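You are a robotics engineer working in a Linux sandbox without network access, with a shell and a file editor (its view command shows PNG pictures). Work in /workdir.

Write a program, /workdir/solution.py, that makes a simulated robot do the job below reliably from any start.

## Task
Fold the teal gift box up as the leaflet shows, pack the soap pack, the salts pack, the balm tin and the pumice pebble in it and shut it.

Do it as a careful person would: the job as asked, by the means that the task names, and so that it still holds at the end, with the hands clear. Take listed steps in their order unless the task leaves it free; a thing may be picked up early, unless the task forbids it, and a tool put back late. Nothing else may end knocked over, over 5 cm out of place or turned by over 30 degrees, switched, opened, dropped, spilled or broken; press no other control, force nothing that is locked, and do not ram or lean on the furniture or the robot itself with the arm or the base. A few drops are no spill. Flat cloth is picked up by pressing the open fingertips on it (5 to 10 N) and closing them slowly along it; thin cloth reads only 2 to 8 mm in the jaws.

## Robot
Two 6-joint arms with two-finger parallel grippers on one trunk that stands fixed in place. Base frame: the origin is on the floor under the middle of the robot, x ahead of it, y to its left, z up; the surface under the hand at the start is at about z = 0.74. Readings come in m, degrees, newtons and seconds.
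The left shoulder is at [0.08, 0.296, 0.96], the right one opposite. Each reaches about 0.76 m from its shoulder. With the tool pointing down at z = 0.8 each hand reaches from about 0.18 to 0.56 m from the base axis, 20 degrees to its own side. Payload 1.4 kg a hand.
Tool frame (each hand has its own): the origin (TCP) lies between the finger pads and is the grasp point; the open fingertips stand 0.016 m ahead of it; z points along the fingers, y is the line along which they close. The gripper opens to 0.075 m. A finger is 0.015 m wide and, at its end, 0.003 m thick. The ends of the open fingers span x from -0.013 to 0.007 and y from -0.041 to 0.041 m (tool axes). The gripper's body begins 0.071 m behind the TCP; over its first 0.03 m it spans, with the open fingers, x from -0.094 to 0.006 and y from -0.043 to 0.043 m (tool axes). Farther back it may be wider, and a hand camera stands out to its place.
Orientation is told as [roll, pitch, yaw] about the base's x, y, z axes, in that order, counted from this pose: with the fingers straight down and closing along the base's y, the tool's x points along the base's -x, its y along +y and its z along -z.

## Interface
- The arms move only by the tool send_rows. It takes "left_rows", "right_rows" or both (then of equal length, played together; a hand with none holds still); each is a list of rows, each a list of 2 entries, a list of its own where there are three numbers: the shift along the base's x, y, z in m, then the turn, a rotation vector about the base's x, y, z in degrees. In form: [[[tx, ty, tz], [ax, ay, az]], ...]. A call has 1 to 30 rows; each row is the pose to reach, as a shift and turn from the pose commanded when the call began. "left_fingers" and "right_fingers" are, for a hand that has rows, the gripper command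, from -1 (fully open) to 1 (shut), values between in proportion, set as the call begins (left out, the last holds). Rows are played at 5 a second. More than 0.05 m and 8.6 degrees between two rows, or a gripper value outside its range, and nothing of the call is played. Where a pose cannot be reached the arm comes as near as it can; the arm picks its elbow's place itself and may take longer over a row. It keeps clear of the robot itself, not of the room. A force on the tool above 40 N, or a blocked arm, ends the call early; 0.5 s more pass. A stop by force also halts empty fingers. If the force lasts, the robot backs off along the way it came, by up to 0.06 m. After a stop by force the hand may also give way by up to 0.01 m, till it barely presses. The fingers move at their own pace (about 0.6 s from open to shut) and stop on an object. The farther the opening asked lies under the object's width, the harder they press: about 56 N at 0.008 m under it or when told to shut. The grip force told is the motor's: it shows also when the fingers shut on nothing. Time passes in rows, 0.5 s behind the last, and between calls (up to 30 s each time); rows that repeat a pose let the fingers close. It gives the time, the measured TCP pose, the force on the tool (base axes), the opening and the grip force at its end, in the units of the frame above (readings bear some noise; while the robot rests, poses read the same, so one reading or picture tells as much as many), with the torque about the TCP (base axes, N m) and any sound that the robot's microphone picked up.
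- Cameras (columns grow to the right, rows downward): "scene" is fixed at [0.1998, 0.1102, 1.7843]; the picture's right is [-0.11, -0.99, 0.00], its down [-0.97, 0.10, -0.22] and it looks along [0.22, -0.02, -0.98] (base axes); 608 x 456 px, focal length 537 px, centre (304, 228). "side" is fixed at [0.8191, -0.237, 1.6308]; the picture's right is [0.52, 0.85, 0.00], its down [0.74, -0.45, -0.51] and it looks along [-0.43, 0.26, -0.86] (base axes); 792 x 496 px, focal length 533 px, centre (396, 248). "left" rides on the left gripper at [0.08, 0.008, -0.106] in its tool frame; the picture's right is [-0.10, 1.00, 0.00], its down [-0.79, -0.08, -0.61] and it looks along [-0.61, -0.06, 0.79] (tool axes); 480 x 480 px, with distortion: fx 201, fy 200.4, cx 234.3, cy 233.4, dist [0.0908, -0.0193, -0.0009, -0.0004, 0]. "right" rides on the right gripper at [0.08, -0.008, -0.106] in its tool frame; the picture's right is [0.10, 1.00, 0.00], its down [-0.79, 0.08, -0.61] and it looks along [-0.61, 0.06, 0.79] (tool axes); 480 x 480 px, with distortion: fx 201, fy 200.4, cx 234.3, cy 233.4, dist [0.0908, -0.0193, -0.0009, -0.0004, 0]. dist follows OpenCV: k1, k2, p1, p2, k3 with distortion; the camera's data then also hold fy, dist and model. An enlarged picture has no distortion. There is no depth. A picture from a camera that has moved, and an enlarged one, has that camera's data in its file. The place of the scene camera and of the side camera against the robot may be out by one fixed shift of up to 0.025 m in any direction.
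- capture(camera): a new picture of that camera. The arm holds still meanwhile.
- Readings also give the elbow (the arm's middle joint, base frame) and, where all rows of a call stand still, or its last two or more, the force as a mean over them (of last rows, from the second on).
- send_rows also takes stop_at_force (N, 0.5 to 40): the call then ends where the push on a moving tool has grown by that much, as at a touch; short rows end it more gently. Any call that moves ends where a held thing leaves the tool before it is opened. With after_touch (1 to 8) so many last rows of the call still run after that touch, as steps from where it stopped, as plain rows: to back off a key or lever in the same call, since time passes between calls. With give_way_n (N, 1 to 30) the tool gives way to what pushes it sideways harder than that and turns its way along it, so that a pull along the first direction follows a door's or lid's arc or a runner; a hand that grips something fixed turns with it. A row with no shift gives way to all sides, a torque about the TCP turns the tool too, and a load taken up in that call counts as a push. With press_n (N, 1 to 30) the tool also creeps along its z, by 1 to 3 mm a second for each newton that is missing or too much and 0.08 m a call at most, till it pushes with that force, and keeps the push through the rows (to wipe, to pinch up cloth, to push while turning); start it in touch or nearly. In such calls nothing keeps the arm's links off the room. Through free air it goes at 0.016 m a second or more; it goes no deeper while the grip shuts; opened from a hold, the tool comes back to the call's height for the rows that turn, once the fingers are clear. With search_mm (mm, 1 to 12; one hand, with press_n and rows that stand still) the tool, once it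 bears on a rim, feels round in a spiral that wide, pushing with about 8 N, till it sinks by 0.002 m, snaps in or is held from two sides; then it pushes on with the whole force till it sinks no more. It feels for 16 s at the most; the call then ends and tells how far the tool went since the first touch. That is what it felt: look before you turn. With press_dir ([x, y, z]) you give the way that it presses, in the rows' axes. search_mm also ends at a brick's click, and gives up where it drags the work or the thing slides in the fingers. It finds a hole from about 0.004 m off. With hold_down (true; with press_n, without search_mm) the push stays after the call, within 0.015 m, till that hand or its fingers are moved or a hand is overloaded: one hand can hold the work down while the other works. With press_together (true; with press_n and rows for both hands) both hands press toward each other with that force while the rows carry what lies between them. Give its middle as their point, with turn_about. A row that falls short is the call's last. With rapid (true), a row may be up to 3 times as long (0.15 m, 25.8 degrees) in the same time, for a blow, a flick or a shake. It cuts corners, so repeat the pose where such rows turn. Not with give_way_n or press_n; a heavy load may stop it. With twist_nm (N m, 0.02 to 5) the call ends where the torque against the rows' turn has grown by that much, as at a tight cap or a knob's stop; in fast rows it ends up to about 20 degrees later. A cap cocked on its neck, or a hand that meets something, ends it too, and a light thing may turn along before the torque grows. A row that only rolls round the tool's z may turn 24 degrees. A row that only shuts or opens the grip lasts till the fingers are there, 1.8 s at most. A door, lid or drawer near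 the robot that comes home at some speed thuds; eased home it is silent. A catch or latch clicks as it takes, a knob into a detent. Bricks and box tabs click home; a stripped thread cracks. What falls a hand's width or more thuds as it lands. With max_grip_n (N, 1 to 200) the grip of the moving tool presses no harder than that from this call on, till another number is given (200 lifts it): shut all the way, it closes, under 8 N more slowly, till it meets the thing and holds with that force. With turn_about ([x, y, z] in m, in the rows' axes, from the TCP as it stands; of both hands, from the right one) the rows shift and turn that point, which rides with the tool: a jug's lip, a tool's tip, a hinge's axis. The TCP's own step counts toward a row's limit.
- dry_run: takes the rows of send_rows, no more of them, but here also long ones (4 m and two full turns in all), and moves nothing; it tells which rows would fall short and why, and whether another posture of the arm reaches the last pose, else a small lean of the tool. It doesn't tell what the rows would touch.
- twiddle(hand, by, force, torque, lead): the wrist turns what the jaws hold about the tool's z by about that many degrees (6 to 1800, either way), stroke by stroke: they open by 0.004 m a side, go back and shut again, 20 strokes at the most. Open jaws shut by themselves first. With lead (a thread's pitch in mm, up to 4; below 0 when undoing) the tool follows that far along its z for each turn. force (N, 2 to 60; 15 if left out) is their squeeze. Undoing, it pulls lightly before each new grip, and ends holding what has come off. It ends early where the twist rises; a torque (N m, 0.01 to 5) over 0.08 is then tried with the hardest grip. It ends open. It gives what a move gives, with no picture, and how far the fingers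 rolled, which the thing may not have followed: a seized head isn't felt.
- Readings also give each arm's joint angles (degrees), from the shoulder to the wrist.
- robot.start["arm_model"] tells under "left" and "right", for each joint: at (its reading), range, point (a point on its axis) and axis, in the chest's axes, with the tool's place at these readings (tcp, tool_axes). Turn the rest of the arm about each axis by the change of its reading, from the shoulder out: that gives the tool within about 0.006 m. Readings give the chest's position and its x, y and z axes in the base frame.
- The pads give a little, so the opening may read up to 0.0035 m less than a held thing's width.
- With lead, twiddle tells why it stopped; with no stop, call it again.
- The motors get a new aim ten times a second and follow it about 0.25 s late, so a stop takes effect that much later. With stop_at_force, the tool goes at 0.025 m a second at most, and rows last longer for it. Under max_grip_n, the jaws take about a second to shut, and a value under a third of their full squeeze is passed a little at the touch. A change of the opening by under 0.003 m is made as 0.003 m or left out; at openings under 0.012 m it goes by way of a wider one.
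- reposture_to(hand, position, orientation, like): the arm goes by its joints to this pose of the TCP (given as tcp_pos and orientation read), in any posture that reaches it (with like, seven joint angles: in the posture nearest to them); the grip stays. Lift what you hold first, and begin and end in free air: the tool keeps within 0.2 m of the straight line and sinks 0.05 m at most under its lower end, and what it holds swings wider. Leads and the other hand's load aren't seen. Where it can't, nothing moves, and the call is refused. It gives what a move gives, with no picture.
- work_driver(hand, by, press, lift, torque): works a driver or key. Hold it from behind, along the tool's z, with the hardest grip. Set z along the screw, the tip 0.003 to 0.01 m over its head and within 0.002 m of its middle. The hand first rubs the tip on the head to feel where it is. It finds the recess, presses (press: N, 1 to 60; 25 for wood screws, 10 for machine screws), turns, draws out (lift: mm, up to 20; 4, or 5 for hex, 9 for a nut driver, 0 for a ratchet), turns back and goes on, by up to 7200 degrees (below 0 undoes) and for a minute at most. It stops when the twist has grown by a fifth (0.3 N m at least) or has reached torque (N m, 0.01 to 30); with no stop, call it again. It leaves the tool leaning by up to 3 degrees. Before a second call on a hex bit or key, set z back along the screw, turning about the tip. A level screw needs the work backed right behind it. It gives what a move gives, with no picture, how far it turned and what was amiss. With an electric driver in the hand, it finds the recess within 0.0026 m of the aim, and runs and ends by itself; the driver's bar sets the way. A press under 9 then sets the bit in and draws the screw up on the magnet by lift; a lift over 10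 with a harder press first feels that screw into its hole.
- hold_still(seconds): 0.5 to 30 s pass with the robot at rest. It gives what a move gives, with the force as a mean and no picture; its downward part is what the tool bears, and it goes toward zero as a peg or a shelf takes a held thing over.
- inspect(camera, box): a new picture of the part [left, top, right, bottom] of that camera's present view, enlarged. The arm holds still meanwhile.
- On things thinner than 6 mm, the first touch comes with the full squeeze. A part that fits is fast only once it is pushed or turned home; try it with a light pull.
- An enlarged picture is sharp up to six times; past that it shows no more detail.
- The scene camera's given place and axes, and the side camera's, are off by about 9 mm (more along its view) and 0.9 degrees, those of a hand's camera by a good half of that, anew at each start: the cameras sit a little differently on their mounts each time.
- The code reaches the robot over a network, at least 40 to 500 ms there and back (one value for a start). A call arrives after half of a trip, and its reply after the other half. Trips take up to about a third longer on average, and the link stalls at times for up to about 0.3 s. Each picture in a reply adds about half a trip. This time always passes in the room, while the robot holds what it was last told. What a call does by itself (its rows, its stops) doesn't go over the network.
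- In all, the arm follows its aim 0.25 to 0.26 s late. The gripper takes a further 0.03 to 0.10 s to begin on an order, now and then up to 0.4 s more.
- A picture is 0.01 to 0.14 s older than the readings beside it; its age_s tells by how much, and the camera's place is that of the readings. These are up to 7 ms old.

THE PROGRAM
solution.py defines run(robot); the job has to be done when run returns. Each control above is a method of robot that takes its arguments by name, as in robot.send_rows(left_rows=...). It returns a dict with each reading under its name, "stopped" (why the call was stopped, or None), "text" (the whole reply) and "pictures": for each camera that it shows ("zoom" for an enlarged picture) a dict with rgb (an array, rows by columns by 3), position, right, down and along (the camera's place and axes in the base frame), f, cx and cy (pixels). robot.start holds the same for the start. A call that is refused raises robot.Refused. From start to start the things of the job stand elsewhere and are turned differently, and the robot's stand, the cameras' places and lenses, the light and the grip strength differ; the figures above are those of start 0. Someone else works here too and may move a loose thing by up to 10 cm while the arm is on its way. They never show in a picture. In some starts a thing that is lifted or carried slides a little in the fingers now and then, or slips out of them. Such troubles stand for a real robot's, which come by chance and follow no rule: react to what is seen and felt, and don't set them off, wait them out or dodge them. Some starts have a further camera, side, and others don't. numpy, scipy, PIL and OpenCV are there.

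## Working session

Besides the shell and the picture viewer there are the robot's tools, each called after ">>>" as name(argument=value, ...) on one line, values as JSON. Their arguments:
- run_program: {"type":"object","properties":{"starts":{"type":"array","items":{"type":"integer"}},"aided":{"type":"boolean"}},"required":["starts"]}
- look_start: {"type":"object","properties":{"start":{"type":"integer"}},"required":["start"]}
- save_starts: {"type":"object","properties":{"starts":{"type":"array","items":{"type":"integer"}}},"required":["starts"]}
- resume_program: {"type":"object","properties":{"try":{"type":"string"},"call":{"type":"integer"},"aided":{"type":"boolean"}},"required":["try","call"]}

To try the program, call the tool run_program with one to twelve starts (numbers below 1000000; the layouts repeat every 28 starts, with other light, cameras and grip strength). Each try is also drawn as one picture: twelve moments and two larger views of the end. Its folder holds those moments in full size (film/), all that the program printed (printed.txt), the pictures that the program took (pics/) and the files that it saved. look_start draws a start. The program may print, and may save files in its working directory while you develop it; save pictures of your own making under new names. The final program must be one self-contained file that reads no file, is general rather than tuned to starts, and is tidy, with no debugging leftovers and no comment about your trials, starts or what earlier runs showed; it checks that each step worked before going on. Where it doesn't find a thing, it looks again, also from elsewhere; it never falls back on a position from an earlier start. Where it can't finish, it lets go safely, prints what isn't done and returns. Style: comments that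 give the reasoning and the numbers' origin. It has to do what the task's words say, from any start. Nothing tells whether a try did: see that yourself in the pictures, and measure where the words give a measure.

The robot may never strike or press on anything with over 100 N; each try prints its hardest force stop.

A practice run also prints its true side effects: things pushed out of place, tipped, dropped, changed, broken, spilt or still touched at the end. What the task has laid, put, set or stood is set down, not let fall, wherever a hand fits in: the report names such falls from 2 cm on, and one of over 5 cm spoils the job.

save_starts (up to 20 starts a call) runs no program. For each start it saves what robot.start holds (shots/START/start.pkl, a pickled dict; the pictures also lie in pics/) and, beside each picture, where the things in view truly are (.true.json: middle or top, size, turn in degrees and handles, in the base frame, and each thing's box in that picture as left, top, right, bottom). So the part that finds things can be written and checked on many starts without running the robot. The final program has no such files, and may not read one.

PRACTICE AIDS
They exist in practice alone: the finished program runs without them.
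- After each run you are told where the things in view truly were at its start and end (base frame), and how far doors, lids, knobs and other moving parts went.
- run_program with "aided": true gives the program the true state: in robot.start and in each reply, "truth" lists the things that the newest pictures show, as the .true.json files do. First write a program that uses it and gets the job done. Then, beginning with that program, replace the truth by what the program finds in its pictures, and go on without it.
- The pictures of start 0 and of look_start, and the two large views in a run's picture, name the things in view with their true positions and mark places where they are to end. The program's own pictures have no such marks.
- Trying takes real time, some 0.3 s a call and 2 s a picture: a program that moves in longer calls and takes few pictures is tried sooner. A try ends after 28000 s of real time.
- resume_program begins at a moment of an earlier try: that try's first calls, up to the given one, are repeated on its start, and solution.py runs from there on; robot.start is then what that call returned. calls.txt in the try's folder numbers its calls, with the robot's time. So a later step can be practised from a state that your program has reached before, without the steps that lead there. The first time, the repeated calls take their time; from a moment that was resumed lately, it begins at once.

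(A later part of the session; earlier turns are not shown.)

```bash
cd /workdir && cat src/p2.py
```

```text
# --------------------------------------------------------------------------------------------- the blank

class Panel:
    """A stiff piece of the blank: its outline when flat, and the crease by which it hangs on its parent."""

    def __init__(self, parent, crease, out, outline):
        self.parent = parent
        self.crease, self.out = vec(*crease, CARD / 2), vec(*out, 0)
        self.axis = cross(self.out, EZ)  # folding up turns about this
        corners = np.array([vec(*corner, CARD / 2) for corner in outline])
        if cross(corners, np.roll(corners, -1, 0))[:, 2].sum() < 0:
            corners = corners[::-1]
        sides = np.roll(corners, -1, 0) - corners
        self.corners, self.normals = corners, unit(cross(sides, EZ))
        self.length = ((corners - self.crease) @ self.out).max()
        # Points every 7 mm along the outline, with the way out of the panel at each.
        counts = (norm(sides) / 7).astype(int) + 1
        self.ring = np.vstack([a + d * (np.arange(n)[:, None] / n) for a, d, n in zip(corners, sides, counts)])
        self.edge = (self.ring + np.roll(self.ring, -1, 0)) / 2
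        self.edge_out = np.repeat(self.normals, counts, 0)

    def covers(self, points, margin=0.0):
        return (points @ self.normals.T - (self.corners * self.normals).sum(1)).max(-1) < margin


def make_panels():
    """The blank's pattern, measured in enlarged pictures. Parents come before their children."""
    def strip(y0, x0, y1, x1):
        return [(-x0, y0), (x0, y0), (x1, y1), (-x1, y1)]

    panels = {"floor": Panel(None, (0, 0), (0, 1), strip(-91.5, 101.5, 91.5, 101.5))}
    for name, parent, y0, x0, y1, x1 in (("front wall", "floor", 91.5, 103.5, 139.5, 103.5),
                                         ("wall top", "front wall", 139.5, 99, 146.5, 99),
                                         ("inner wall", "wall top", 146.5, 99, 191, 96),
                                         ("back wall", "floor", -91.5, 102, -139.5, 102),
                                         ("lid", "back wall", -139.5, 97, -312.6, 97),
                                         ("lid flap", "lid", -312.6, 91.3, -352.4, 79.6)):
        panels[name] = Panel(parent, (0, y0), (0, np.sign(y0)), strip(y0, x0, y1, x1))
    for end, s in (("far", 1), ("near", -1)):
        for name, parent, crease, out, outline in (
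                ("side", "floor", (101.5, 0), (s, 0), [(101.5, -88.2), (149.5, -88.2), (149.5, 88.2), (101.5, 88.2)]),
                ("front ear", end + " side", (126, 88.2), (0, 1),
                 [(105, 88.2), (148, 88.2), (148, 128), (137.5, 146.8), (105, 146.8)]),
                ("back ear", end + " side", (126, -88.2), (0, -1),
                 [(105, -88.2), (148, -88.2), (148, -124), (137.5, -142.7), (105, -142.7)]),
                ("wing", "lid", (97, -240), (s, 0),
                 [(97, -145.5), (108, -149), (124, -167), (136.3, -190), (136.3, -291), (97, -305.5)])):
            panels[f"{end} {name}"] = Panel(parent, (s * crease[0], crease[1]), out, [(s * x, y) for x, y in outline])
    for name, panel in panels.items():
        # Only cut edges show well: leave out the creases, and the stretches where the tabs stand out.
        keep = np.ones(len(panel.edge), bool)
        for other_name, other in panels.items():
            if other.parent == name or panel.parent == other_name:
                keep &= ~other.covers(panel.edge + panel.edge_out)
        keep &= (panel.edge[:, 1] < 190) | (np.abs(np.abs(panel.edge[:, 0]) - 56) > 19)
        panel.edge, panel.edge_out = panel.edge[keep], panel.edge_out[keep]
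    return panels


PANELS = make_panels()
CREASES = list(PANELS)[1:]


def lineage(name):
    """The creases that move a panel."""
    return [] if name == "floor" else [name] + lineage(PANELS[name].parent)


class Box:
    """The box's place (x, y, yaw) and crease angles, as a view on a vector of numbers."""

    SIZE = 3 + len(CREASES)

    def __init__(self, numbers):
        self.numbers = numbers

    def __getitem__(self, crease):
        return self.numbers[3 + CREASES.index(crease)]

    def __setitem__(self, crease, angle):
        self.numbers[3 + CREASES.index(crease)] = angle

    @property
    def origin(self):
        return vec(*self.numbers[:2], TABLE)

    @property
    def axes(self):
        return turn(EZ * self.numbers[2])

    def to_base(self, points):
        return points @ self.axes.T + self.origin

    def from_base(self, points):
        return (points - self.origin) @ self.axes

    def pose(self, p, axes, force=np.zeros(3), at=None, torque=np.zeros(3), pace=0.7):
        """A waypoint given in the box frame; the force acts at the point `at`, else between the fingertips."""
        torque = torque if at is None else torque + cross(at - p, force) / 1000
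        return Pose(self.to_base(p), self.axes @ axes, np.r_[self.axes @ force, self.axes @ torque], pace)

    def copy(self, shape=(), place=None):
        """This box with some creases at other angles, or at another place."""
        box = Box(np.r_[self.numbers[:3] if place is None else place, self.numbers[3:]])
        for name in shape:
            box[name] = shape[name]
        return box

    def on(self, name, p, axes):
        """A pose that rides on a panel, given in the flat pattern."""
        fold, shift = self.frames()[name]
        return Pose(fold @ p + shift, fold @ axes)

    def frames(self):
        """For each panel, the turn and shift that take its flat pattern into the base frame."""
        frames = {"floor": (self.axes, self.origin)}
        for name in CREASES:
            panel = PANELS[name]
            axes, shift = frames[panel.parent]
            fold = turn(panel.axis * self[name])
            frames[name] = axes @ fold, shift + axes @ (panel.crease - fold @ panel.crease)
        return frames

    def outlines(self, names=PANELS):
        frames = self.frames()
        return np.vstack([PANELS[name].ring[::2] @ frames[name][0].T + frames[name][1] for name in names])

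    def balls(self, names=PANELS):
        """The outlines of some panels where they stand above the table."""
        points = self.outlines(names)
        points = np.vstack([points[points[:, 2] > TABLE + 8], [0, 0, 0]])  # never empty
        return np.column_stack([points, np.full(len(points), CARD)])

    def edges(self, eye, names=PANELS):
        """Points where a face that is seen from the eye ends in a cut edge: places, directions, ways out, panels."""
        frames = self.frames()
        parts = []
        for name in names:
            panel, (axes, shift) = PANELS[name], frames[name]
            points, out = panel.edge @ axes.T + shift, panel.edge_out @ axes.T
            points = points + np.sign((eye - points) @ axes[:, 2:]) * axes[:, 2] * CARD / 2
            parts.append((points, cross(out, axes[:, 2]), out, np.full(len(points), name, object)))
        points, along, out, owner = map(np.concatenate, zip(*parts))
        seen = np.ones(len(points), bool)
        for name, (axes, shift) in frames.items():
            a, b = (points - shift) @ axes, (eye - shift) @ axes
            part = (CARD / 2 - a[:, 2]) / (b[2] - a[:, 2] + 1e-9)
            hidden = (part > 0) & (part < 1) & PANELS[name].covers(a + (b - a) * part[:, None], 1.0)
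            seen &= ~hidden | (owner == name)
        return points[seen], along[seen], out[seen], owner[seen]


# ------------------------------------------------------------------------------------------------- sight

def sample(image, pixels):
    flat = pixels.reshape(-1, pixels.shape[-2], 2).astype(np.float32)
    values = cv2.remap(image, flat, None, cv2.INTER_LINEAR, borderMode=cv2.BORDER_REPLICATE)
    return values.reshape(pixels.shape[:-1] + image.shape[2:])


class View:
    """A picture with its camera's lens and pose."""

    def __init__(self, camera, picture):
        self.camera = camera
        self.rgb = picture["rgb"].astype(np.float32)
        self.focal = vec(picture["f"], picture.get("fy") or picture["f"])
        self.centre = vec(picture["cx"], picture["cy"]) - 0.5
        self.dist = np.zeros(5) if picture.get("dist") is None else picture["dist"]
        self.eye = self.told_eye = vec(*picture["position"]) * 1000
        self.axes = self.told_axes = turn(turn_of(np.column_stack([picture[k] for k in ("right", "down", "along")])))
        red, green, blue = np.moveaxis(self.rgb, -1, 0)
        self.teal = cv2.GaussianBlur((green + blue) / 2 - red, (0, 0), 0.7)
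        # Whatever the shade: +1 on the card, -1 on the wooden table, about 0 on black, grey and white.
        self.vote = np.clip(self.teal / (self.rgb.mean(-1) + 25) * 4, -1, 1)
        self.free = np.ones(self.teal.shape, np.uint8)  # pixels that no arm hides

    def project(self, points):
        local = (points - self.eye) @ self.axes
        xy = local[..., :2] / np.maximum(local[..., 2:], 1.0)
        x, y = xy[..., :1], xy[..., 1:]
        k1, k2, p1, p2 = self.dist[:4]
        r2 = np.minimum(x * x + y * y, 3.5)  # the lens model holds only a little beyond the picture's corners
        skew = np.clip(2 * (p1 * y + p2 * x), -0.1, 0.1)
        return (xy * (1 + k1 * r2 + k2 * r2 * r2 + skew) + r2 * vec(p2, p1)) * self.focal + self.centre

    def hide(self, balls):
        """Mark what lies behind some balls, with a margin for the roughness of that model."""
        self.free[:] = 1
        rays = unit(balls[:, :3] - self.eye)
        u = unit(cross(rays, self.axes[:, 1]))
        angles = np.arange(0, 360, 30)[:, None, None]
        rings = balls[:, :3] + (balls[:, 3:] * 1.2 + 3) * (u * cos(angles) + cross(rays, u) * sin(angles))
        ahead = ((rings - self.eye) @ self.axes[:, 2]).min(0) > 5
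        for ring in np.moveaxis(self.project(rings[:, ahead]), 1, 0):
            cv2.fillConvexPoly(self.free, ring.astype(np.int32), 0)

    def shows(self, pixels):
        inside = ((pixels > 5) & (pixels < vec(*self.free.shape[::-1]) - 6)).all(-1)
        return inside & (sample(self.free, pixels) > 0)

    def silhouette(self, box):
        mask = np.zeros(self.free.shape, np.uint8)
        for name, (axes, shift) in box.frames().items():
            pixels = self.project(PANELS[name].ring @ axes.T + shift)
            cv2.fillPoly(mask, [np.clip(pixels * 8, -1e5, 1e5).astype(np.int32)], 1, shift=3)
        return mask

    def edges(self, box, names=PANELS):
        """The cut edges in this picture: points, panels, pixels and the unit step across the edge."""
        points, along, out, owner = box.edges(self.eye, names)
        pixels = self.project(points)
        across = unit((self.project(points + along) - pixels)[:, ::-1] * [1, -1])
        across *= np.sign(((self.project(points + out) - pixels) * across).sum(1))[:, None]
        shown = self.shows(pixels) if len(points) else np.zeros(0, bool)
        return points[shown], owner[shown], pixels[shown], across[shown]

    def drops(self, pixels, across, reach, wide=False):
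        """How far along each step the teal ends, and how clearly (0 to 1). Wide: it must not begin again."""
        steps = np.arange(-reach - 4, reach + 4.1, 0.5)
        line = pixels[:, None] + across[:, None] * steps[:, None]
        teal, vote = sample(self.teal, line), sample(self.vote, line)
        fall = teal[:, 5:-9] - teal[:, 9:-5]
        before, here, after = fall[:, :-2], fall[:, 1:-1], fall[:, 2:]
        good = (here >= before) & (here > after) & (vote[:, 3:-13] > 0.6) & self.shows(line)[:, 8:-8]
        if wide:
            good &= vote[:, 16:] < 0.4
        clear = np.where(good, here / np.maximum(teal[:, 3:-13], 25), 0)
        rows = np.arange(len(pixels))
        best = rows, (np.minimum(clear, 0.6) * (1 - 0.5 * np.abs(steps[8:-8]) / reach)).argmax(1)
        peak = 0.25 * (before - after)[best] / np.minimum((before - 2 * here + after)[best], -1e-6)
        return steps[8:-8][best[1]] + np.clip(peak, -0.5, 0.5), np.clip(clear[best] / 0.5, 0, 1)


class Sight:
    """Keeps one estimate of the box, of the arms' joint offsets and of the cameras' errors (a Kalman filter).

    The blank lies on a table of known height and its pattern is known, so each picture of it also calibrates
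    the camera that took it, and with a hand camera the place of the fingertips against the card.
    """

    # After the box's numbers: for each camera its arm's six joint offsets, if it has one, its shift and its turn.
    PARTS = {"left": slice(17, 29), "right": slice(29, 41), "scene": slice(41, 47)}
    APEX = vec(5.0, 39.8, 0.0)  # the fingertip's corner that stands out in the hand camera's picture

    def __init__(self, robot, arms):
        self.robot, self.arms = robot, {arm.name: arm for arm in arms}
        self.state = np.zeros(47)
        self.box = Box(self.state[:Box.SIZE])
        for arm in arms:
            arm.offset, arm.shift, _ = np.split(self.state[self.PARTS[arm.name]], [6, 9])
        hand = [1.0, 1.5, 1.5, 2.5, 2.5, 2.5, 4, 4, 4, 0.4, 0.4, 0.4]
        self.postures = {arm.name: arm.joints for arm in arms}  # at each arm's last picture
        self.cov = np.diag(vec(50, 50, 20, *[0.1] * len(CREASES), *hand, *hand, 12, 12, 15, 0.6, 0.6, 0.6) ** 2)
        self.mounts = {}
        for arm in arms:
            view, pose = View(arm.name, robot.start["pictures"][arm.name]), arm.pose
            self.mounts[arm.name] = (view.eye - pose.p) @ pose.R, pose.R.T @ view.axes
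        self.told_mounts = dict(self.mounts)
        self.scene = View("scene", robot.start["pictures"]["scene"])

    def take(self, camera, around=None):
        """A new picture; of the scene camera, enlarged to the given points if there are any."""
        if around is None:
            view = View(camera, self.robot.capture(camera=camera)["pictures"][camera])
        else:
            self.place(self.scene)
            pixels, size = self.scene.project(around), self.scene.free.shape[::-1]
            corners = np.r_[np.clip(pixels.min(0) - 20, 0, vec(*size) - 40), np.clip(pixels.max(0) + 20, 40, size)]
            view = View(camera, self.robot.inspect(camera=camera, box=corners.astype(int).tolist())["pictures"]["zoom"])
        if camera in self.arms:  # the arm may have settled further since its last readings
            arm, (eye, axes) = self.arms[camera], self.told_mounts[camera]
            arm.joints = arm.solve(Pose(view.eye - view.axes @ axes.T @ eye + arm.shift, view.axes @ axes.T))
        self.place(view)
        view.hide(np.vstack([arm.present_balls() for arm in self.arms.values()]))
        return view

    def place(self, view):
        """Put a view's camera where the estimate has it. Gives the (axis, point) of each number that turns it."""
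        error = self.state[self.PARTS[view.camera]]
        shifts = [(axis, None) for axis in np.eye(3)]
        if view.camera == "scene":
            view.eye, view.axes = view.told_eye + error[:3], turn(error[3:]) @ view.told_axes
            return shifts + [(axis, view.eye) for axis in np.eye(3)]
        arm, (eye, axes) = self.arms[view.camera], self.mounts[view.camera]
        pose, joint_axes, joint_points = arm.chain(arm.joints + arm.offset)
        tool = pose.R @ turn(error[9:])
        view.eye, view.axes = pose.p + tool @ eye, tool @ axes
        return list(zip(joint_axes, joint_points)) + shifts + [(axis, pose.p) for axis in pose.R.T]

    def find_mount(self, view):
        """Find a hand camera's place on its hand from the two open fingertips, dark against table or card."""
        view.eye, view.axes = told, axes = self.told_mounts[view.camera]
        green = cv2.GaussianBlur(view.rgb[..., 1], (0, 0), 0.8)
        apexes = np.array([self.APEX, self.APEX * [1, -1, 1]])
        pixels = view.project(apexes)
        down = unit((pixels[0] - pixels[1])[::-1] * [-1, 1])
        # The tip's outline in pixels from its apex, outward and downward, traced in the pictures.
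        outline = np.array([(-5.0, 12), (-4.5, 8.5), (-3.7, 5), (-2.5, 1.8), (-1, 0.2), (1, 0.2), (2.7, 2), (4.7, 5),
                            (7, 8.5), (9.5, 12)])
        normals = unit(np.gradient(outline, axis=0)[:, ::-1] * [1, -1])
        shifts = np.stack(np.meshgrid(*[np.arange(-28, 28.1, 0.33)] * 2), -1).reshape(-1, 1, 2)
        found = []
        for pixel, opposite in (pixels, pixels[::-1]):
            frame = np.array([unit(pixel - opposite), down])
            outside, inside = (sample(green, pixel + shifts + (outline + side * normals) @ frame) for side in (1, -1))
            contrast = np.sqrt(np.maximum(outside - inside, 0)).mean(1) ** 2
            if contrast.max() < 20:
                return False
            found.append(pixel + shifts[contrast.argmax(), 0])

        def miss(eye):
            view.eye = eye
            return np.r_[(view.project(apexes) - found).ravel(), (eye - told) * 0.02]

        fit = least_squares(miss, told)
        if np.abs(fit.fun[:4]).max() > 2.5:
            return False
        self.mounts[view.camera] = fit.x, axes
        return True

    def loosen(self, shift, creases=(), by=0.0):
        """Allow for the box having slid by about so many mm, and for some creases having turned."""
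        spread = np.zeros(len(self.state))
        spread[:3] = shift, shift, shift / 3
        for name in creases:
            spread[3 + CREASES.index(name)] = by
        self.cov += np.diag(spread ** 2)

    def slopes(self, view, points, owner, pixels, across):
        """How many pixels each edge point moves across its edge for one unit of each number of the estimate."""
        pull = np.stack([((view.project(points + step) - pixels) * across).sum(1) for step in np.eye(3)], 1)

        def slope(axis, point):
            return pull @ axis if point is None else np.radians((pull * cross(axis, points - point)).sum(1))

        slopes = np.zeros((len(points), len(self.state)))
        slopes[:, :3] = np.column_stack([slope(EX, None), slope(EY, None), slope(EZ, self.box.origin)])
        frames = self.box.frames()
        for i, name in enumerate(CREASES):
            panel, (axes, shift) = PANELS[name], frames[name]
            carried = np.isin(owner, [other for other in PANELS if name in lineage(other)])
            slopes[:, 3 + i] = carried * slope(axes @ panel.axis, axes @ panel.crease + shift)
        slopes[:, self.PARTS[view.camera]] = -np.column_stack([slope(*screw) for screw in self.place(view)])
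        return slopes, norm(pull)

    def measure(self, view, reach, names):
        """For the model's edge points in a picture: miss in pixels, clearness, slopes and pixels per mm."""
        self.place(view)
        points, owner, pixels, across = view.edges(self.box, names)
        wide = reach > 6  # from far off, only the outer silhouette can be told from its neighbours
        if wide and len(points):
            outer = sample(view.silhouette(self.box), pixels + 6 * across) == 0
            points, owner, pixels, across = points[outer], owner[outer], pixels[outer], across[outer]
        if len(points) < 8:
            return np.zeros(0), np.zeros(0), np.zeros((0, len(self.state))), np.zeros(0)
        return *view.drops(pixels, across, reach, wide), *self.slopes(view, points, owner, pixels, across)

    def fit(self, views, prior, reaches, names=PANELS):
        """Draw the model's edges onto the pictures'. Gives the new covariance and the part of them that match."""
        known = np.linalg.inv(self.cov)
        for reach in reaches:
            miss, clear, slopes, scale = map(np.concatenate, zip(*[self.measure(view, reach, names) for view in views]))
            # Neighbouring points err alike, so each counts as no better than 1 pixel and 1 mm.
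            weight = (clear > 0.3) * clear / (1 + scale ** 2 + (reach / 6) ** 2)
            step = np.zeros(len(self.state))
            for tolerance in (reach, reach / 2, reach / 4, reach / 4):
                trust = weight / (1 + ((miss - slopes @ step) / tolerance) ** 2) ** 2
                cov = np.linalg.inv(known + slopes.T @ (slopes * trust[:, None]))
                step = cov @ (slopes.T @ (trust * miss) + known @ (prior - self.state))
            self.state += step
        for view in views:
            self.place(view)
        return cov, ((clear > 0.3) & (np.abs(miss - slopes @ step) < 1 + scale)).sum() / (len(miss) + 10)

    def agreement(self, view, box, names):
        """How well some panels lie on the picture's cut edges, and the whole silhouette on its teal."""
        points, _, pixels, across = view.edges(box, names)
        score = 0.0
        if len(points):
            miss, clear = view.drops(pixels, across, 3)
            score = (clear * (1 - (miss / 4) ** 2) - 0.35).sum()
        pixels_per_mm = view.focal[0] / norm(view.eye - box.to_base(PANELS[names[0]].crease))
        mask = view.silhouette(box) & view.free
        return score + cv2.mean(view.vote - 0.3, mask)[0] * cv2.countNonZero(mask) / (80 * pixels_per_mm ** 2)

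    def update(self, views, slid=0.3, moved=()):
        """Take in pictures of one moment. `moved` holds, for each part that was worked on, the shapes to try.

        False, and nothing changed, if the model doesn't fit.
        """
        saved = self.state.copy(), self.cov.copy()
        worked = [name for shapes in moved for name in shapes[0]]
        self.loosen(slid, [name for name in CREASES if abs(self.box[name]) > 4], 2)  # folded creases creep
        self.loosen(0, worked, 8)
        for view in views:
            if view.camera in self.arms:  # an arm's errors change with its posture
                joints, errors = self.arms[view.camera].joints, np.arange(9) + self.PARTS[view.camera].start
                change = 0.2 + min(np.abs(joints - self.postures[view.camera]).max() / 40, 1)
                self.cov[errors, errors] += change * vec(*[0.25] * 6, 1.5, 1.5, 1.5) ** 2
                self.postures[view.camera] = joints
        prior = self.state.copy()
        still = [name for name in PANELS if not set(lineage(name)) & set(worked)]
        self.fit(views, prior, (40, 28, 18, 10, 5), still)
        for shapes in moved:
            names = [name for name in PANELS if set(lineage(name)) & set(shapes[0])]

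            def score(shape):
                for name, angle in shape.items():
                    self.box[name] = Box(prior)[name] = angle
                return sum(self.agreement(view, self.box, names) for view in views)

            score(max(shapes, key=score))
        self.cov, matched = self.fit(views, prior, (5, 4, 3))
        self.matched = matched  #D
        if matched < 0.45:
            self.state[:], self.cov = saved
            for view in views:
                self.place(view)
        return matched >= 0.45

    def search(self, view, yaws):
        """Find the box anywhere in a whole scene picture, by sliding its silhouette over the teal."""
        votes = cv2.copyMakeBorder((view.vote - 0.3) * view.free, *[100] * 4, cv2.BORDER_CONSTANT)
        for trials in (yaws, np.arange(-6, 7, 2)):
            results = []
            for yaw in self.state[2] + trials:
                box = Box(np.r_[self.state[:2], yaw, self.state[3:Box.SIZE]])
                mask = view.silhouette(box)
                u, v, width, height = cv2.boundingRect(mask)
                match = cv2.matchTemplate(votes, mask[v:v + height, u:u + width].astype(np.float32), cv2.TM_CCORR)
                _, score, _, corner = cv2.minMaxLoc(match)
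                results.append((score, yaw, *(view.project(box.origin) + corner - (u + 100, v + 100))))
            _, yaw, *pixel = max(results)
            place = least_squares(lambda xy: view.project(vec(*xy, TABLE)) - pixel, self.state[:2]).x
            self.state[:3] = *place, (yaw + 180) % 360 - 180

    def table_edge(self, view):
        """The x of the table's near edge, which runs along y: where wood begins. None if it doesn't show."""
        xs, ys = np.arange(150.0, 380), np.arange(-450.0, 450, 4)
        pixels = view.project(np.stack(np.broadcast_arrays(xs, ys[:, None], TABLE), -1))
        bare = view.shows(pixels) & (sample(cv2.dilate(view.silhouette(self.box), np.ones((9, 9))), pixels) == 0)
        wood = -sample(view.teal, pixels)
        bare = bare[:, 6:] & bare[:, :-6]
        rise = ((wood[:, 6:] - wood[:, :-6]) * bare).sum(0) / (bare.sum(0) + 10)
        return xs[3 + rise.argmax()] if rise.max() > 6 else None



# The things to pack: length and width as they lie.
THINGS = {"soap pack": (75, 50), "pumice pebble": (74, 44), "salts pack": (70, 46), "balm tin": (52, 52)}
THING_HEIGHT = 22.0
Sighting = namedtuple("Sighting", "misfit place yaw")


def find_things(view, middle, reach, step, boxed=False):
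    """The things that show within (x, y) reach of a point: patches of their size that are neither wood nor card.

    The picture is first redrawn on a grid with this step, at the height of the things' tops.
    """
    def distance(mask):
        return cv2.distanceTransform(mask.astype(np.uint8), cv2.DIST_L2, 5) * step

    level = TABLE + CARD * boxed
    xs, ys = (np.arange(c - r, c + r, step) for c, r in zip(middle, reach))
    pixels = view.project(np.stack(np.broadcast_arrays(xs, ys[:, None], level + THING_HEIGHT - 2), -1))
    shown, vote = view.shows(pixels), sample(view.vote, pixels)
    rgb = cv2.GaussianBlur(sample(view.rgb, pixels), (0, 0), 1.5 / step)
    # Colours are taken against those of the wood nearby, which cancels the camera's cast.
    usual = np.median(view.rgb[view.vote <= max(-0.35, np.percentile(view.vote, 3))], 0)
    wood = np.where((shown & (vote < -0.3))[..., None], rgb, usual)
    wood = cv2.medianBlur(wood.astype(np.uint8), int(130 / step) | 1) + 10.0
    red, green, blue = np.moveaxis(np.log((rgb + 10) / wood), -1, 0)
    strength = np.clip(np.log(wood[..., 0] / wood[..., 2]), 0.2, 0.4)
    red, blue = (red - green) / strength, (blue - green) / strength
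    card = distance(distance(vote > 0.8) < 3) < 6
    strange = (blue + np.abs(red) > 0.36) & ~card | ~shown  # shadows are less blue than wood, and don't count
    core = 15.0  # patches are thinned by this much, which parts those that touch
    count, labels = cv2.connectedComponents((distance(strange) > core).astype(np.uint8))
    found = {}
    for label in range(1, count):
        away = distance(labels != label) - core
        patch, around = (away < 4) & strange, (away > 8) & (away < 18)
        points = np.argwhere(patch)[:, ::-1] * step + (xs[0], ys[0])
        axes = np.linalg.eigh(np.cov(points.T))[1][:, ::-1]
        size = np.ptp(points @ axes, axis=0) + step
        if size[0] < 64:  # glare can take the tin's red away, so it is told by its size
            name = "balm tin"
        elif ((red + blue > 0.65) & (blue > red))[patch].mean() > 0.2:
            name = "salts pack"
        else:  # the soap is evenly lighter than the wood, the pebble speckled
            name = "soap pack" if np.percentile(green[patch], 35) > 0.02 else "pumice pebble"
        excess = size - THINGS[name]  # a thing's sides add to its patch
        clear = shown[patch].mean() > 0.97 and (card if boxed else ~strange & (vote < -0.2))[around].mean() > 0.45
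        sighting = Sighting(np.abs(excess - 3).max(), vec(*points.mean(0), level), atan2(axes[1, 0], axes[0, 0]))
        if clear and -11 < excess.min() and excess.max() < 26 and sighting.misfit <= found.get(name, sighting).misfit:
            found[name] = sighting
    return found
```

```bash
cd /workdir && cat src/p3.py
```

```text
# ----------------------------------------------------------------------------------------------- the job

def shapes(name, angles):
    return [{name: angle} for angle in angles]


def raised(pose, by, pace=0.7):
    return Pose(pose.p + EZ * by, pose.R, pace=pace)


def pressing(pose, newtons):
    return pose._replace(load=vec(0, 0, -newtons, 0, 0, 0))


class Flap:
    """One hand's poses at a flap, in the plane across its crease.

    The jaws straddle the flap: the inner fingertip is on the box's side of the crease, the outer pad at the free
    edge. `rock` leans the hand towards the box; `lean` tilts it along the crease, which only helps the reach.
    """

    INSIDE = 20.0  # where the inner tip comes down; closing draws it about 8 mm towards the crease

    def __init__(self, box, name, arm, along, facing, lean):
        self.box, self.name, self.arm, self.lean = box, name, arm, lean
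        panel = PANELS[name]
        self.out = panel.out
        self.crease = panel.crease + panel.axis * along
        self.length = panel.length
        self.wide = panel.length + self.INSIDE + 7  # the opening with which the jaws come down
        self.facing = panel.axis * facing
        self.dip, self.last = 0.0, 0.0  # how far the hand may rock either way
        self.level = -3.5  # the rock at which both fingertips are down, one on the card and one on the table

    @property
    def angle(self):
        return self.box[self.name]

    def ray(self, angle):
        return self.out * cos(angle) + EZ * sin(angle)

    def axes(self, rock):
        return turn(self.ray(rock) * self.lean) @ tool_axes(self.ray(rock - 90), self.facing)

    def straddle(self, rock, width, press=0.0, inside=0.0, above=0.0, pace=0.7):
        """The inner tip `inside` the crease, pressing."""
        tip = self.crease - self.out * inside + EZ * (above + CARD / 2)
        jaw, corner = self.ray(rock) * width, self.ray(rock + 90) * 5 * abs(sin(self.lean))
        return self.box.pose(tip + jaw / 2 + corner, self.axes(rock), -EZ * press, tip, pace=pace)

    def inner_tip(self):
        pose = self.arm.pose
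        across = pose.R[:, 1] @ self.box.axes
        return self.box.from_base(pose.p) - across * np.sign(across @ self.out) * self.arm.width / 2

    def by_faces(self, angle, radius, press=0.0, torque=0.0, pace=0.7, box=None):
        """The flap between the pads, at this angle, with the tips `radius` from the crease."""
        box = (box or self.box).copy({self.name: angle})
        pose = box.on(self.name, self.crease + self.out * radius, self.axes(-90))
        return pose._replace(load=np.r_[-EZ * press, box.axes @ cross(self.out, EZ) * torque], pace=pace)


class Job:
    def __init__(self, robot):
        self.motion = Motion(robot)
        self.left, self.right = self.arms = self.motion.arms
        self.sight = Sight(robot, self.arms)
        self.box = self.sight.box
        self.edge = None  # x of the table's near edge
        self.things = {}  # the last sighting of each thing that is still on the table

    # ------------------------------------------------------------------------------------ getting about

    def go(self, arm, *poses, **options):
        return self.motion.move({arm: poses}, **options)

    def rest_pose(self, arm):
        return Pose(vec(270, 480 * arm.side, 940), turn(EZ * 40 * arm.side) @ DOWN)

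    def route(self, arm, goal, width):
        """Joint angles that lead up, across and down to a pose, by the lowest way that is clear."""
        start = arm.goal
        others, card = self.motion.other(arm).present_balls(), self.box.balls()
        rest = arm.solve(self.rest_pose(arm))

        def column(pose, height):
            """Straight up from a pose, drawing in towards the shoulder where the arm is too short for that."""
            qs = []
            for z in np.linspace(pose.p[2], max(pose.p[2], height), 2 + int(max(height - pose.p[2], 0) / 40)):
                q = arm.solve(Pose(vec(*pose.p[:2], z), pose.R))
                qs.append(np.clip(q, arm.LOW + arm.offset, arm.HIGH + arm.offset))
            return qs if pose.p[2] < height else qs[:1]

        def across(a, b):
            rows = self.motion.rows_between(arm.chain(a)[0], arm.chain(b)[0])
            return list(np.linspace(a, b, 2 + int(max(rows / 0.8, np.abs(b - a).max() / 7))))[1:]

        best = None
        for detour, height in itertools.product((False, True), (75, 120, 180, 260)):
            up, down = column(start, TABLE + height), column(goal, TABLE + height)[::-1]
            middle = across(up[-1], rest) + across(rest, down[0]) if detour else across(up[-1], down[0])
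            room = 99
            for q in middle[:-1]:
                balls = arm.balls(q, width)
                room = min(room, arm.clearance(q, width, others) + 8, gap(balls, card),
                           (balls[:, 2] - balls[:, 3]).min() - TABLE - THING_HEIGHT)
            if best is None or room > best[0] + 3:
                best = room, up[1:] + middle + down[1:]
            if room > 15:
                break
        note("route %s %.0f" % (arm.name, best[0]), best[0] < 10)  #D
        return [(q, np.zeros(6)) for q in best[1]]

    def travel(self, arm, goal, width=OPEN):
        for _ in range(3):
            if self.motion.play({arm: self.route(arm, goal, max(width or 0, arm.width))}, width, wait=1):
                return
        raise GiveUp(f"the {arm.name} arm does not get to where it is needed")

    def park(self, *arms):
        for arm in arms:
            if norm(arm.goal.p - self.rest_pose(arm).p) > 40:
                self.travel(arm, self.rest_pose(arm), None)

    def obstacles(self, box, but=()):
        """The things on the table and the raised panels, but for those that hang on some creases, as balls."""
        balls = [box.balls([name for name in PANELS if not set(lineage(name)) & set(but)])]
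        for name, thing in self.things.items():
            grid = np.array(list(itertools.product((-1, 0, 1), (-1, 1), (0,)))) * (vec(*THINGS[name], 0) / 2 - 10)
            balls.append(np.column_stack([grid @ turn(EZ * thing.yaw).T + thing.place + EZ * 9, np.full(6, 13)]))
        return np.vstack(balls)

    def room(self, arm, pose, width, obstacles, others=None):
        """What is to spare in a pose: joint travel, and room to the robot, the table and the obstacles."""
        spare = arm.comfort([pose], width, others)
        if spare < 0:
            return spare
        hand = hand_balls(pose, width)
        return min(spare, (hand[:, 2] - hand[:, 3])[HAND_ABOVE_TIPS].min() - TABLE - 5, gap(hand, obstacles) - 2)

    # ------------------------------------------------------------------------------------------ looking

    def look(self, arm, slid=0.3, moved=()):
        """Look at the box with a hand's camera and the scene camera. If it isn't as expected, look again with
        the arms out of the way, and give False: the hands are then no longer where they were."""
        views = [self.sight.take("scene", self.box.outlines())] + ([self.sight.take(arm.name)] if arm else [])
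        good = self.sight.update(views, slid, moved)
        keep(views, self)  #D
        if not good:
            note("LOST %.2f" % self.sight.matched)  #D
            self.park(*self.arms)
            self.sight.search(self.sight.take("scene"), np.arange(-60, 61, 6))
            others = [shapes(name, range(0, 125, 5)) for name in CREASES if self.box[name] > 10]
            views = [self.sight.take("scene", self.box.outlines())]
            if not self.sight.update(views, 30, [*moved, *others]):
                keep(views, self)  #D
                raise GiveUp("the box is not seen in the shape it should have")
        return good

    def approach(self, arm, aim, width=OPEN):
        """Bring a hand to the pose that `aim` works out from the box's place, and measure that place from there."""
        for _ in range(3):
            before = self.box.origin
            self.travel(arm, aim(), width)
            if self.look(arm, 2) and norm(self.box.origin - before) < 12:
                return
        raise GiveUp("the box is not seen from the hand")

    def survey(self):
        """Find the things on the table in enlarged pictures of its two halves."""
        self.park(*self.arms)
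        self.things = {}
        for side in (1, -1):
            middle, reach = vec(480, side * 350), vec(290, 330)
            corners = [vec(*middle + reach * signs, TABLE) for signs in itertools.product((-1, 1), repeat=2)]
            for name, thing in find_things(self.sight.take("scene", np.array(corners)), middle, reach, 2).items():
                if thing.misfit <= self.things.get(name, thing).misfit:
                    self.things[name] = thing
        seen(self.things)  #D

    def find_blank(self):
        self.park(*self.arms)
        self.box.numbers[:2] = 450, 0
        for _ in range(3):
            scene = self.sight.take("scene")
            self.sight.search(scene, np.arange(-180, 180, 6))
            if self.sight.update([scene], 30):
                break
        else:
            raise GiveUp("the flat blank is not in view")
        for x, y, z, yaw in ((400, 240, 940, 0), (330, 170, 930, -75), (400, 290, 880, -95)):
            self.motion.move({arm: [Pose(vec(x, y * arm.side, z), turn(EZ * yaw * arm.side) @ DOWN, pace=0.9)]
                              for arm in self.arms}, width=OPEN)
            for arm in self.arms:
                view = self.sight.take(arm.name)
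                self.sight.find_mount(view)
                self.sight.update([view])
        self.sight.place(scene)
        self.edge = self.sight.table_edge(scene) or 150.0
        note("edge %s B%s" % (self.edge, berr()))  #D

    # ----------------------------------------------------------------------------------- moving the box

    def places(self):
        """Where the box can lie square to the table's edge and between the things."""
        ys = sorted([(thing.place[1] - self.box.origin[1]) for thing in self.things.values()] + [-650, 400])
        low = self.box.origin[1] + max(y for y in ys if y < 0) + 405
        high = self.box.origin[1] + min(y for y in ys if y > 0) - 235
        low, high = min(low, (low + high) / 2), max(high, (low + high) / 2)
        xs = [x for x in (400, 420, 440) if x > self.edge + 125] + [self.edge + 120] * int(self.edge > 255)
        return [(x, y, 0) for x in xs for y in np.unique(np.clip((50, 90, 130), low, high))]

    def carry(self, place):
        """Slide the box by its inner wall, which the left arm can reach wherever the blank lies."""
        flap = self.plan_flap("inner wall", self.box)
        if flap is None:
            raise GiveUp("the box is out of reach")
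        self.park(self.motion.other(flap.arm))
        radius = self.seize(flap)
        aim = self.box.numbers[:3].copy()
        for _ in range(3):
            miss = place - self.box.numbers[:3]
            if (np.abs(miss) < (5, 12, 2)).all():
                break
            self.go(flap.arm, *[flap.by_faces(90, radius, pace=0.35, box=self.box.copy(place=aim + miss * part))
                                for part in (0.25, 0.5, 0.75, 1)], wait=1)
            aim += miss  # the soft arm trails under the box's friction
            self.box.numbers[:3] = place
            self.look(None, 10, [shapes("inner wall", range(70, 110, 4))])
            note("carried %s to %s B%s" % (self.box.numbers[:3], np.round(place), berr()))  #D
        self.let_go(flap)

    # -------------------------------------------------------------------------------------------- flaps

    def plan_flap(self, name, box):
        """The arm and stance that can rock farthest at a flap, leaning along the crease no more than needed."""
        obstacles = self.obstacles(box, [name])
        plans = []
        spots = {"side": (-50, 0, 50), "wing": (-20, 20), "wall": (-22, 0, 22), "flap": (-40, 0, 40)}[name[-4:]]
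        for arm, along, facing, lean in itertools.product(self.arms, spots, (1, -1), (0, 12, -12, 24, -24, 36, -36)):
            flap = Flap(box, name, arm, along, facing, lean)

            def free(rock):
                width = flap.wide if rock < 0 else flap.length
                extreme = flap.by_faces(90 + rock, 28) if rock > 0 else flap.straddle(rock, width, 0, 12, 10)
                return min(self.room(arm, flap.straddle(rock, width, 20, flap.INSIDE * (rock < 0)), width, obstacles),
                           arm.comfort([extreme])) > 2

            # The outer fingertip has to come down either on the table or, with the flap's edge, well beyond it.
            inland = box.to_base(flap.crease + flap.out * flap.length)[0] - self.edge
            room = min(self.room(arm, flap.straddle(0, flap.wide, 0, flap.INSIDE, above), flap.wide,
                                 obstacles) for above in (0, 35))
            if room < 2 or -9 < inland < 16 or inland < 8 - flap.length or not free(-3):
                continue
            flap.last = max(itertools.takewhile(free, (20, 30, 40, 45, 50, 55, 60)), default=0)
            if inland < 0:  # the outer finger can dip below the table's top
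                flap.dip = min(itertools.takewhile(free, (-10, -15, -20)), default=0)
            flap.merit = min(flap.last, 40) + 0.3 * (flap.last - flap.dip - abs(lean) + min(room, 15)) - 0.01 * abs(along)
            plans.append(flap)
        return max(plans, key=lambda flap: flap.merit, default=None)

    def stance(self, name, *later):
        """A good stance at a flap. If there is none, the box goes where it suits this flap and the later ones."""
        def merit(place):
            flaps = [self.plan_flap(each, self.box.copy(place=place)) for each in (name, *later)]
            merits = [flap.merit if flap else 0 for flap in flaps]
            return 2 * merits[0] + sum(merits)

        for _ in range(3):
            flap = self.plan_flap(name, self.box)
            if flap and flap.last >= 40 and abs(self.box.numbers[2]) < 6:
                return flap
            self.carry(max(self.places(), key=merit))
        raise GiveUp(f"no arm can work at the {name}")

    def bite(self, flap, press):
        """Pin the card beside a flap's crease with the inner tip, and squeeze the flap's edge with the outer pad.

        Gives the rock at which the hand stands and the height at which it reads, or None if it has no hold.
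        The squeeze is the most that the inner tip's friction holds: if that tip slides, the edge is shaken off.
        """
        arm = flap.arm
        rock = flap.dip or min(flap.level + flap.angle / 2, 0)
        span = flap.length * cos(flap.angle - rock)
        start = flap.straddle(rock, flap.wide, press, flap.INSIDE)
        if not self.go(arm, raised(start, 10), raised(start, 0, 0.15), start, width=flap.wide):
            return None
        landed = flap.inner_tip()
        sunk = np.clip(landed[2] - CARD, -8, 4)
        tip(flap, "down")  #D
        for _ in range(3):
            if not self.go(arm, flap.straddle(rock, span + 12, press, 12, sunk), width=span + 2, squeeze=0.6 * press, wait=6):
                return None
            slid = (flap.inner_tip() - landed) @ flap.out
            tip(flap, "pinch %.1f slid %.0f" % (rock, slid))  #D
            holds = arm.width > span + 4
            if flap.dip or flap.angle > 4:
                return rock, sunk
            # A flat edge is only caught if the outer tip is on the table. Then both tips slide as the jaws close;
            # if one of them stays put, it bears all the weight.
            if holds and slid > 3:
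                return rock, sunk
            rock = flap.level = flap.level + (1 if slid > 14 else -1.2)
            if not holds:
                break
        return None

    def stroke(self, flap, press):
        """Bend a flap up from the table: the hand rocks about its inner tip and takes the edge along by friction."""
        arm, hold = flap.arm, self.bite(flap, press)
        if hold:
            first, sunk = hold
            span = flap.length * cos(flap.angle - first)
            # Past 15 degrees the crease has given and the inner tip slides into it. Only an edge that lies well up
            # the pad stays on through that, so a flap that is still flat gets a short stroke first.
            short = flap.angle - flap.dip < 4 and flap.name != "inner wall"  # which has two creases to bend
            swing = 25 if short else min(min(flap.last, 55) - first, 80 - flap.angle)
            self.go(arm, *[flap.straddle(first + rock, span + inside, press, inside, sunk)
                           for rock in np.linspace(0, swing, 1 + int(swing / 4.5))
                           for inside in [np.interp(rock, (15, 30), (12, 0))]], width=span - 12, squeeze=0.6 * press)
            tip(flap, "rock")  #D
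        if arm.load.any():  # unload before opening, or the hand would drop onto the table
            self.go(arm, pressing(arm.goal, 3))
        self.go(arm, raised(arm.goal, 0), width=flap.wide, wait=1)
        self.go(arm, raised(arm.goal, 20))

    def seize(self, flap):
        """Get a flap upright between the pads. Gives how far the fingertips are from its crease."""
        arm = flap.arm
        note("flap %s %s c%s f%s lean %d %d..%d" % (flap.name, arm.name, flap.crease[:2], flap.facing[:2], flap.lean, flap.dip, flap.last))  #D
        there = False
        for attempt in range(9):
            if not there:
                self.approach(arm, lambda: flap.straddle(0, flap.wide, 0, 12, max(35, flap.length * sin(flap.angle) + 12)))
            if flap.angle < 24:  # any flatter, and the closing jaws would only jam it
                self.stroke(flap, 12 if flap.angle > 10 else 20 + 2 * (attempt % 3))  # a bent crease is soft
                there = self.look(arm, 5, [shapes(flap.name, range(0, 66, 3))])
                continue
            inside, height = (OPEN - flap.length * cos(flap.angle)) / 2, flap.length * sin(flap.angle)
            self.go(arm, flap.straddle(0, OPEN, inside=inside, above=20),
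                    flap.straddle(0, OPEN, inside=inside, above=3, pace=0.3), width=OPEN)
            self.go(arm, flap.by_faces(90, max(flap.length - height + 5, 16), pace=0.25), width=0, wait=2)
            tip(flap, "grasp")  #D
            if 1 < arm.width < 6:
                return arm.pose.p[2] - flap.by_faces(90, 0).p[2]
            there = self.let_go(flap)
        raise GiveUp(f"the {flap.name} does not come up from the table")

    def let_go(self, flap):
        self.go(flap.arm, raised(flap.arm.pose, 0), width=OPEN, wait=1)
        self.go(flap.arm, flap.by_faces(90, flap.length + 25))
        there = self.look(flap.arm, 8, [shapes(flap.name, range(0, 125, 3))])
        note("free B%s" % berr())  #D
        return there

    def fold_flap(self, flap, most):
        """Fold a flap over as far as the hand can lean, so that it springs back to about upright."""
        self.park(self.motion.other(flap.arm))
        radius, top = self.seize(flap), min(90 + flap.last, most)
        self.go(flap.arm, *[flap.by_faces(angle, radius, 2, 0.15) for angle in np.linspace(90, top, 8)], wait=2)
        tip(flap, "over")  #D
        self.go(flap.arm, *[flap.by_faces(angle, radius) for angle in np.linspace(top, 90, 4)])
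        self.let_go(flap)

    # --------------------------------------------------------------------------------------------- ears

    def hold(self, arm, work, spots, rocks=(0,)):
        """Press the box on the table at one of some spots, clear of the poses in which the other hand will work.

        Upright, both open fingertips press, so that the box can't turn either.
        """
        other = self.motion.other(arm)
        others = np.vstack([other.balls(other.solve(pose), 40) for pose in work])
        others, obstacles = others[others[:, 3] > 10], self.obstacles(self.box)

        def pose(spot, yaw, lean, rock):
            axes = turn(EX * rock) @ turn(heading(yaw + 90) * lean) @ tool_axes(-EZ, heading(yaw))
            return self.box.pose(vec(*spot, CARD + 1), axes)

        def merit(stance):
            room = self.room(arm, pressing(pose(*stance), 14), 0 if stance[3] else OPEN, obstacles, others)
            return min(room, arm.comfort([raised(pose(*stance), 50)]), 20) - 0.05 * abs(stance[2])

        stance = max(itertools.product(spots, range(0, 360, 30), (0, -12, 15, 28), rocks), key=merit)
        note("hold %s %s %.0f" % (arm.name, stance, merit(stance)))  #D
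        self.park(other)
        self.approach(arm, lambda: raised(pose(*stance), 50), 0 if stance[3] else OPEN)
        self.go(arm, raised(pose(*stance), 10), raised(pose(*stance), 0, 0.15), pressing(pose(*stance), 14))

    def release(self, arm):
        if arm.load.any():
            self.go(arm, raised(arm.goal, 0), raised(arm.goal, 10, 0.2))

    def ear_pose(self, name, angle, facing, lean, upright=True):
        """An ear between the pads, from above, with its side so far short of upright that it clears the floor."""
        panel = PANELS[name]
        up = PANELS[panel.parent].out
        box = self.box.copy({panel.parent: 88 if "far" in name else 85, name: angle})
        grip = panel.crease + up * 6 + panel.out * (37 + 7 * facing)  # the pads must not reach over the hinge
        pose = box.on(name, grip, turn(EZ * lean) @ tool_axes(-up, panel.out * facing))
        return pose if upright else pose._replace(p=self.box.on(name, grip, DOWN).p)

    def plan_ear(self, name, most):
        """The arm and grip with which the wrist can roll an ear farthest: (angle, arm, facing, lean)."""
        plans, obstacles = [], self.obstacles(self.box, [name]) - [0, 0, 0, 8]  # the fingers may brush the side
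        for arm, facing, lean in itertools.product(self.arms, (1, -1), (0, 15, -15, 30, -30, 42, -42)):
            def free(angle, above=0):
                return self.room(arm, raised(self.ear_pose(name, angle, facing, lean), above), CARD, obstacles) > 1

            angles = np.linspace(self.box[name], most, 16) if free(self.box[name], 30) else []
            plans.append((max(itertools.takewhile(free, angles), default=0), arm, facing, lean))
        nearer = self.left if "front" in name else self.right
        return max(plans, key=lambda plan: 3 * plan[0] + 10 * (plan[1] is nearer) - abs(plan[3]))

    def turn_ear(self, name, most):
        """Fold an ear in and over to the given angle, from which it springs back to a little over half of it."""
        reached = 0
        for _ in range(5):
            top, arm, facing, lean = self.plan_ear(name, most)
            if top < reached + 6:
                break
            note("ear %s %s f%d lean %d top %.0f" % (name, arm.name, facing, lean, top))  #D
            G["top"] = top  #D

            def poses(first, last):
                return [self.ear_pose(name, angle, facing, lean) for angle in np.linspace(first, last, 2 + int(abs(last - first) / 11))]

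            self.hold(self.motion.other(arm), poses(self.box[name], top)[::2], [(0, 112), (0, 95), (0, 60), (0, -220), (0, -270)])
            self.approach(arm, lambda: raised(self.ear_pose(name, self.box[name], facing, lean, False), 35), 44)
            start = self.ear_pose(name, self.box[name], facing, lean, False)
            self.go(arm, raised(start, 25), raised(start, 0, 0.25))
            self.go(arm, self.ear_pose(name, self.box[name], facing, lean), width=0, wait=3)
            where(arm, "grip")  #D
            self.go(arm, *poses(self.box[name], top), wait=2)
            where(arm, "over")  #D
            self.go(arm, *poses(top, 0.6 * top - 5))
            self.go(arm, raised(arm.pose, 0), width=30, wait=1)
            self.go(arm, raised(arm.goal, 40))
            self.release(self.motion.other(arm))
            self.look(arm, 5, [shapes(name, range(0, 125, 4)), shapes(PANELS[name].parent, range(55, 92, 3))])
            note("ear B%s" % berr())  #D
            if self.box[name] > 0.55 * top - 15:
                reached = top
        if self.box[name] < 60:
            raise GiveUp(f"the {name} does not stay folded in")

    # -------------------------------------------------------------------------------------------- front

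    def roll_front(self):
        arm = self.left
        flap = Flap(self.box, "inner wall", arm, 0, -1, 0)
        flap.last = 55

        def lifted(angle, radius):
            return flap.by_faces(90 - 0.75 * angle, radius, box=self.box.copy({"front wall": angle}), pace=0.4)

        def finger(y, z, width, pace=0.3):
            return self.box.pose(vec(0, y + width / 2, z), flap.axes(0), pace=pace)

        self.hold(self.right, [lifted(88, 20), finger(60, 40, 40)], [(x, y) for x in (-20, 0) for y in (0, 15)], (35, 45))
        radius = self.seize(flap)
        self.go(arm, *[lifted(angle, radius)._replace(load=vec(0, 0, 4 * (angle < 20), 0, 0, 0)) for angle in np.linspace(0, 88, 9)], wait=2)
        where(arm, "front up"); snap((0, 70, 30), 300)  #D
        self.go(arm, *[lifted(angle, radius) for angle in (70, 55)], flap.by_faces(45, radius, box=self.box.copy({"front wall": 45})))
        self.go(arm, raised(arm.pose, 0), width=42, wait=1)
        self.go(arm, finger(110, 105, 42, 0.7), finger(155, 105, 42, 0.7))
        self.look(arm, 3, [[{"front wall": a, "inner wall": b} for a in range(0, 70, 6) for b in range(24, 80, 8)]])
        where(arm, "rest"); snap((0, 70, 30), 300)  #D
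        self.go(arm, finger(155, 70, 42, 0.7), finger(128, 72, 42), finger(92, 77, 42), finger(64, 66, 42), finger(62, 48, 42))
        where(arm, "swept"); snap((0, 70, 30), 300)  #D
        self.go(arm, finger(64, 36, 30), width=30, wait=1)
        where(arm, "r1")  #D
        self.go(arm, finger(75, 26, 18), width=18, wait=1)
        where(arm, "r2"); snap((0, 70, 30), 300)  #D
        self.go(arm, finger(83, 22, 10), width=0, wait=2)
        where(arm, "r3")  #D
        self.go(arm, pressing(finger(83, 20, 10), 15), wait=2)
        where(arm, "r4"); snap((0, 70, 30), 300)  #D
        self.go(arm, raised(arm.pose, 0))
        self.go(arm, raised(arm.goal, 0), width=40, wait=1)
        self.go(arm, raised(arm.goal, 70))
        where(arm, "r5"); snap((0, 70, 30), 300)  #D
        self.release(self.right)
```

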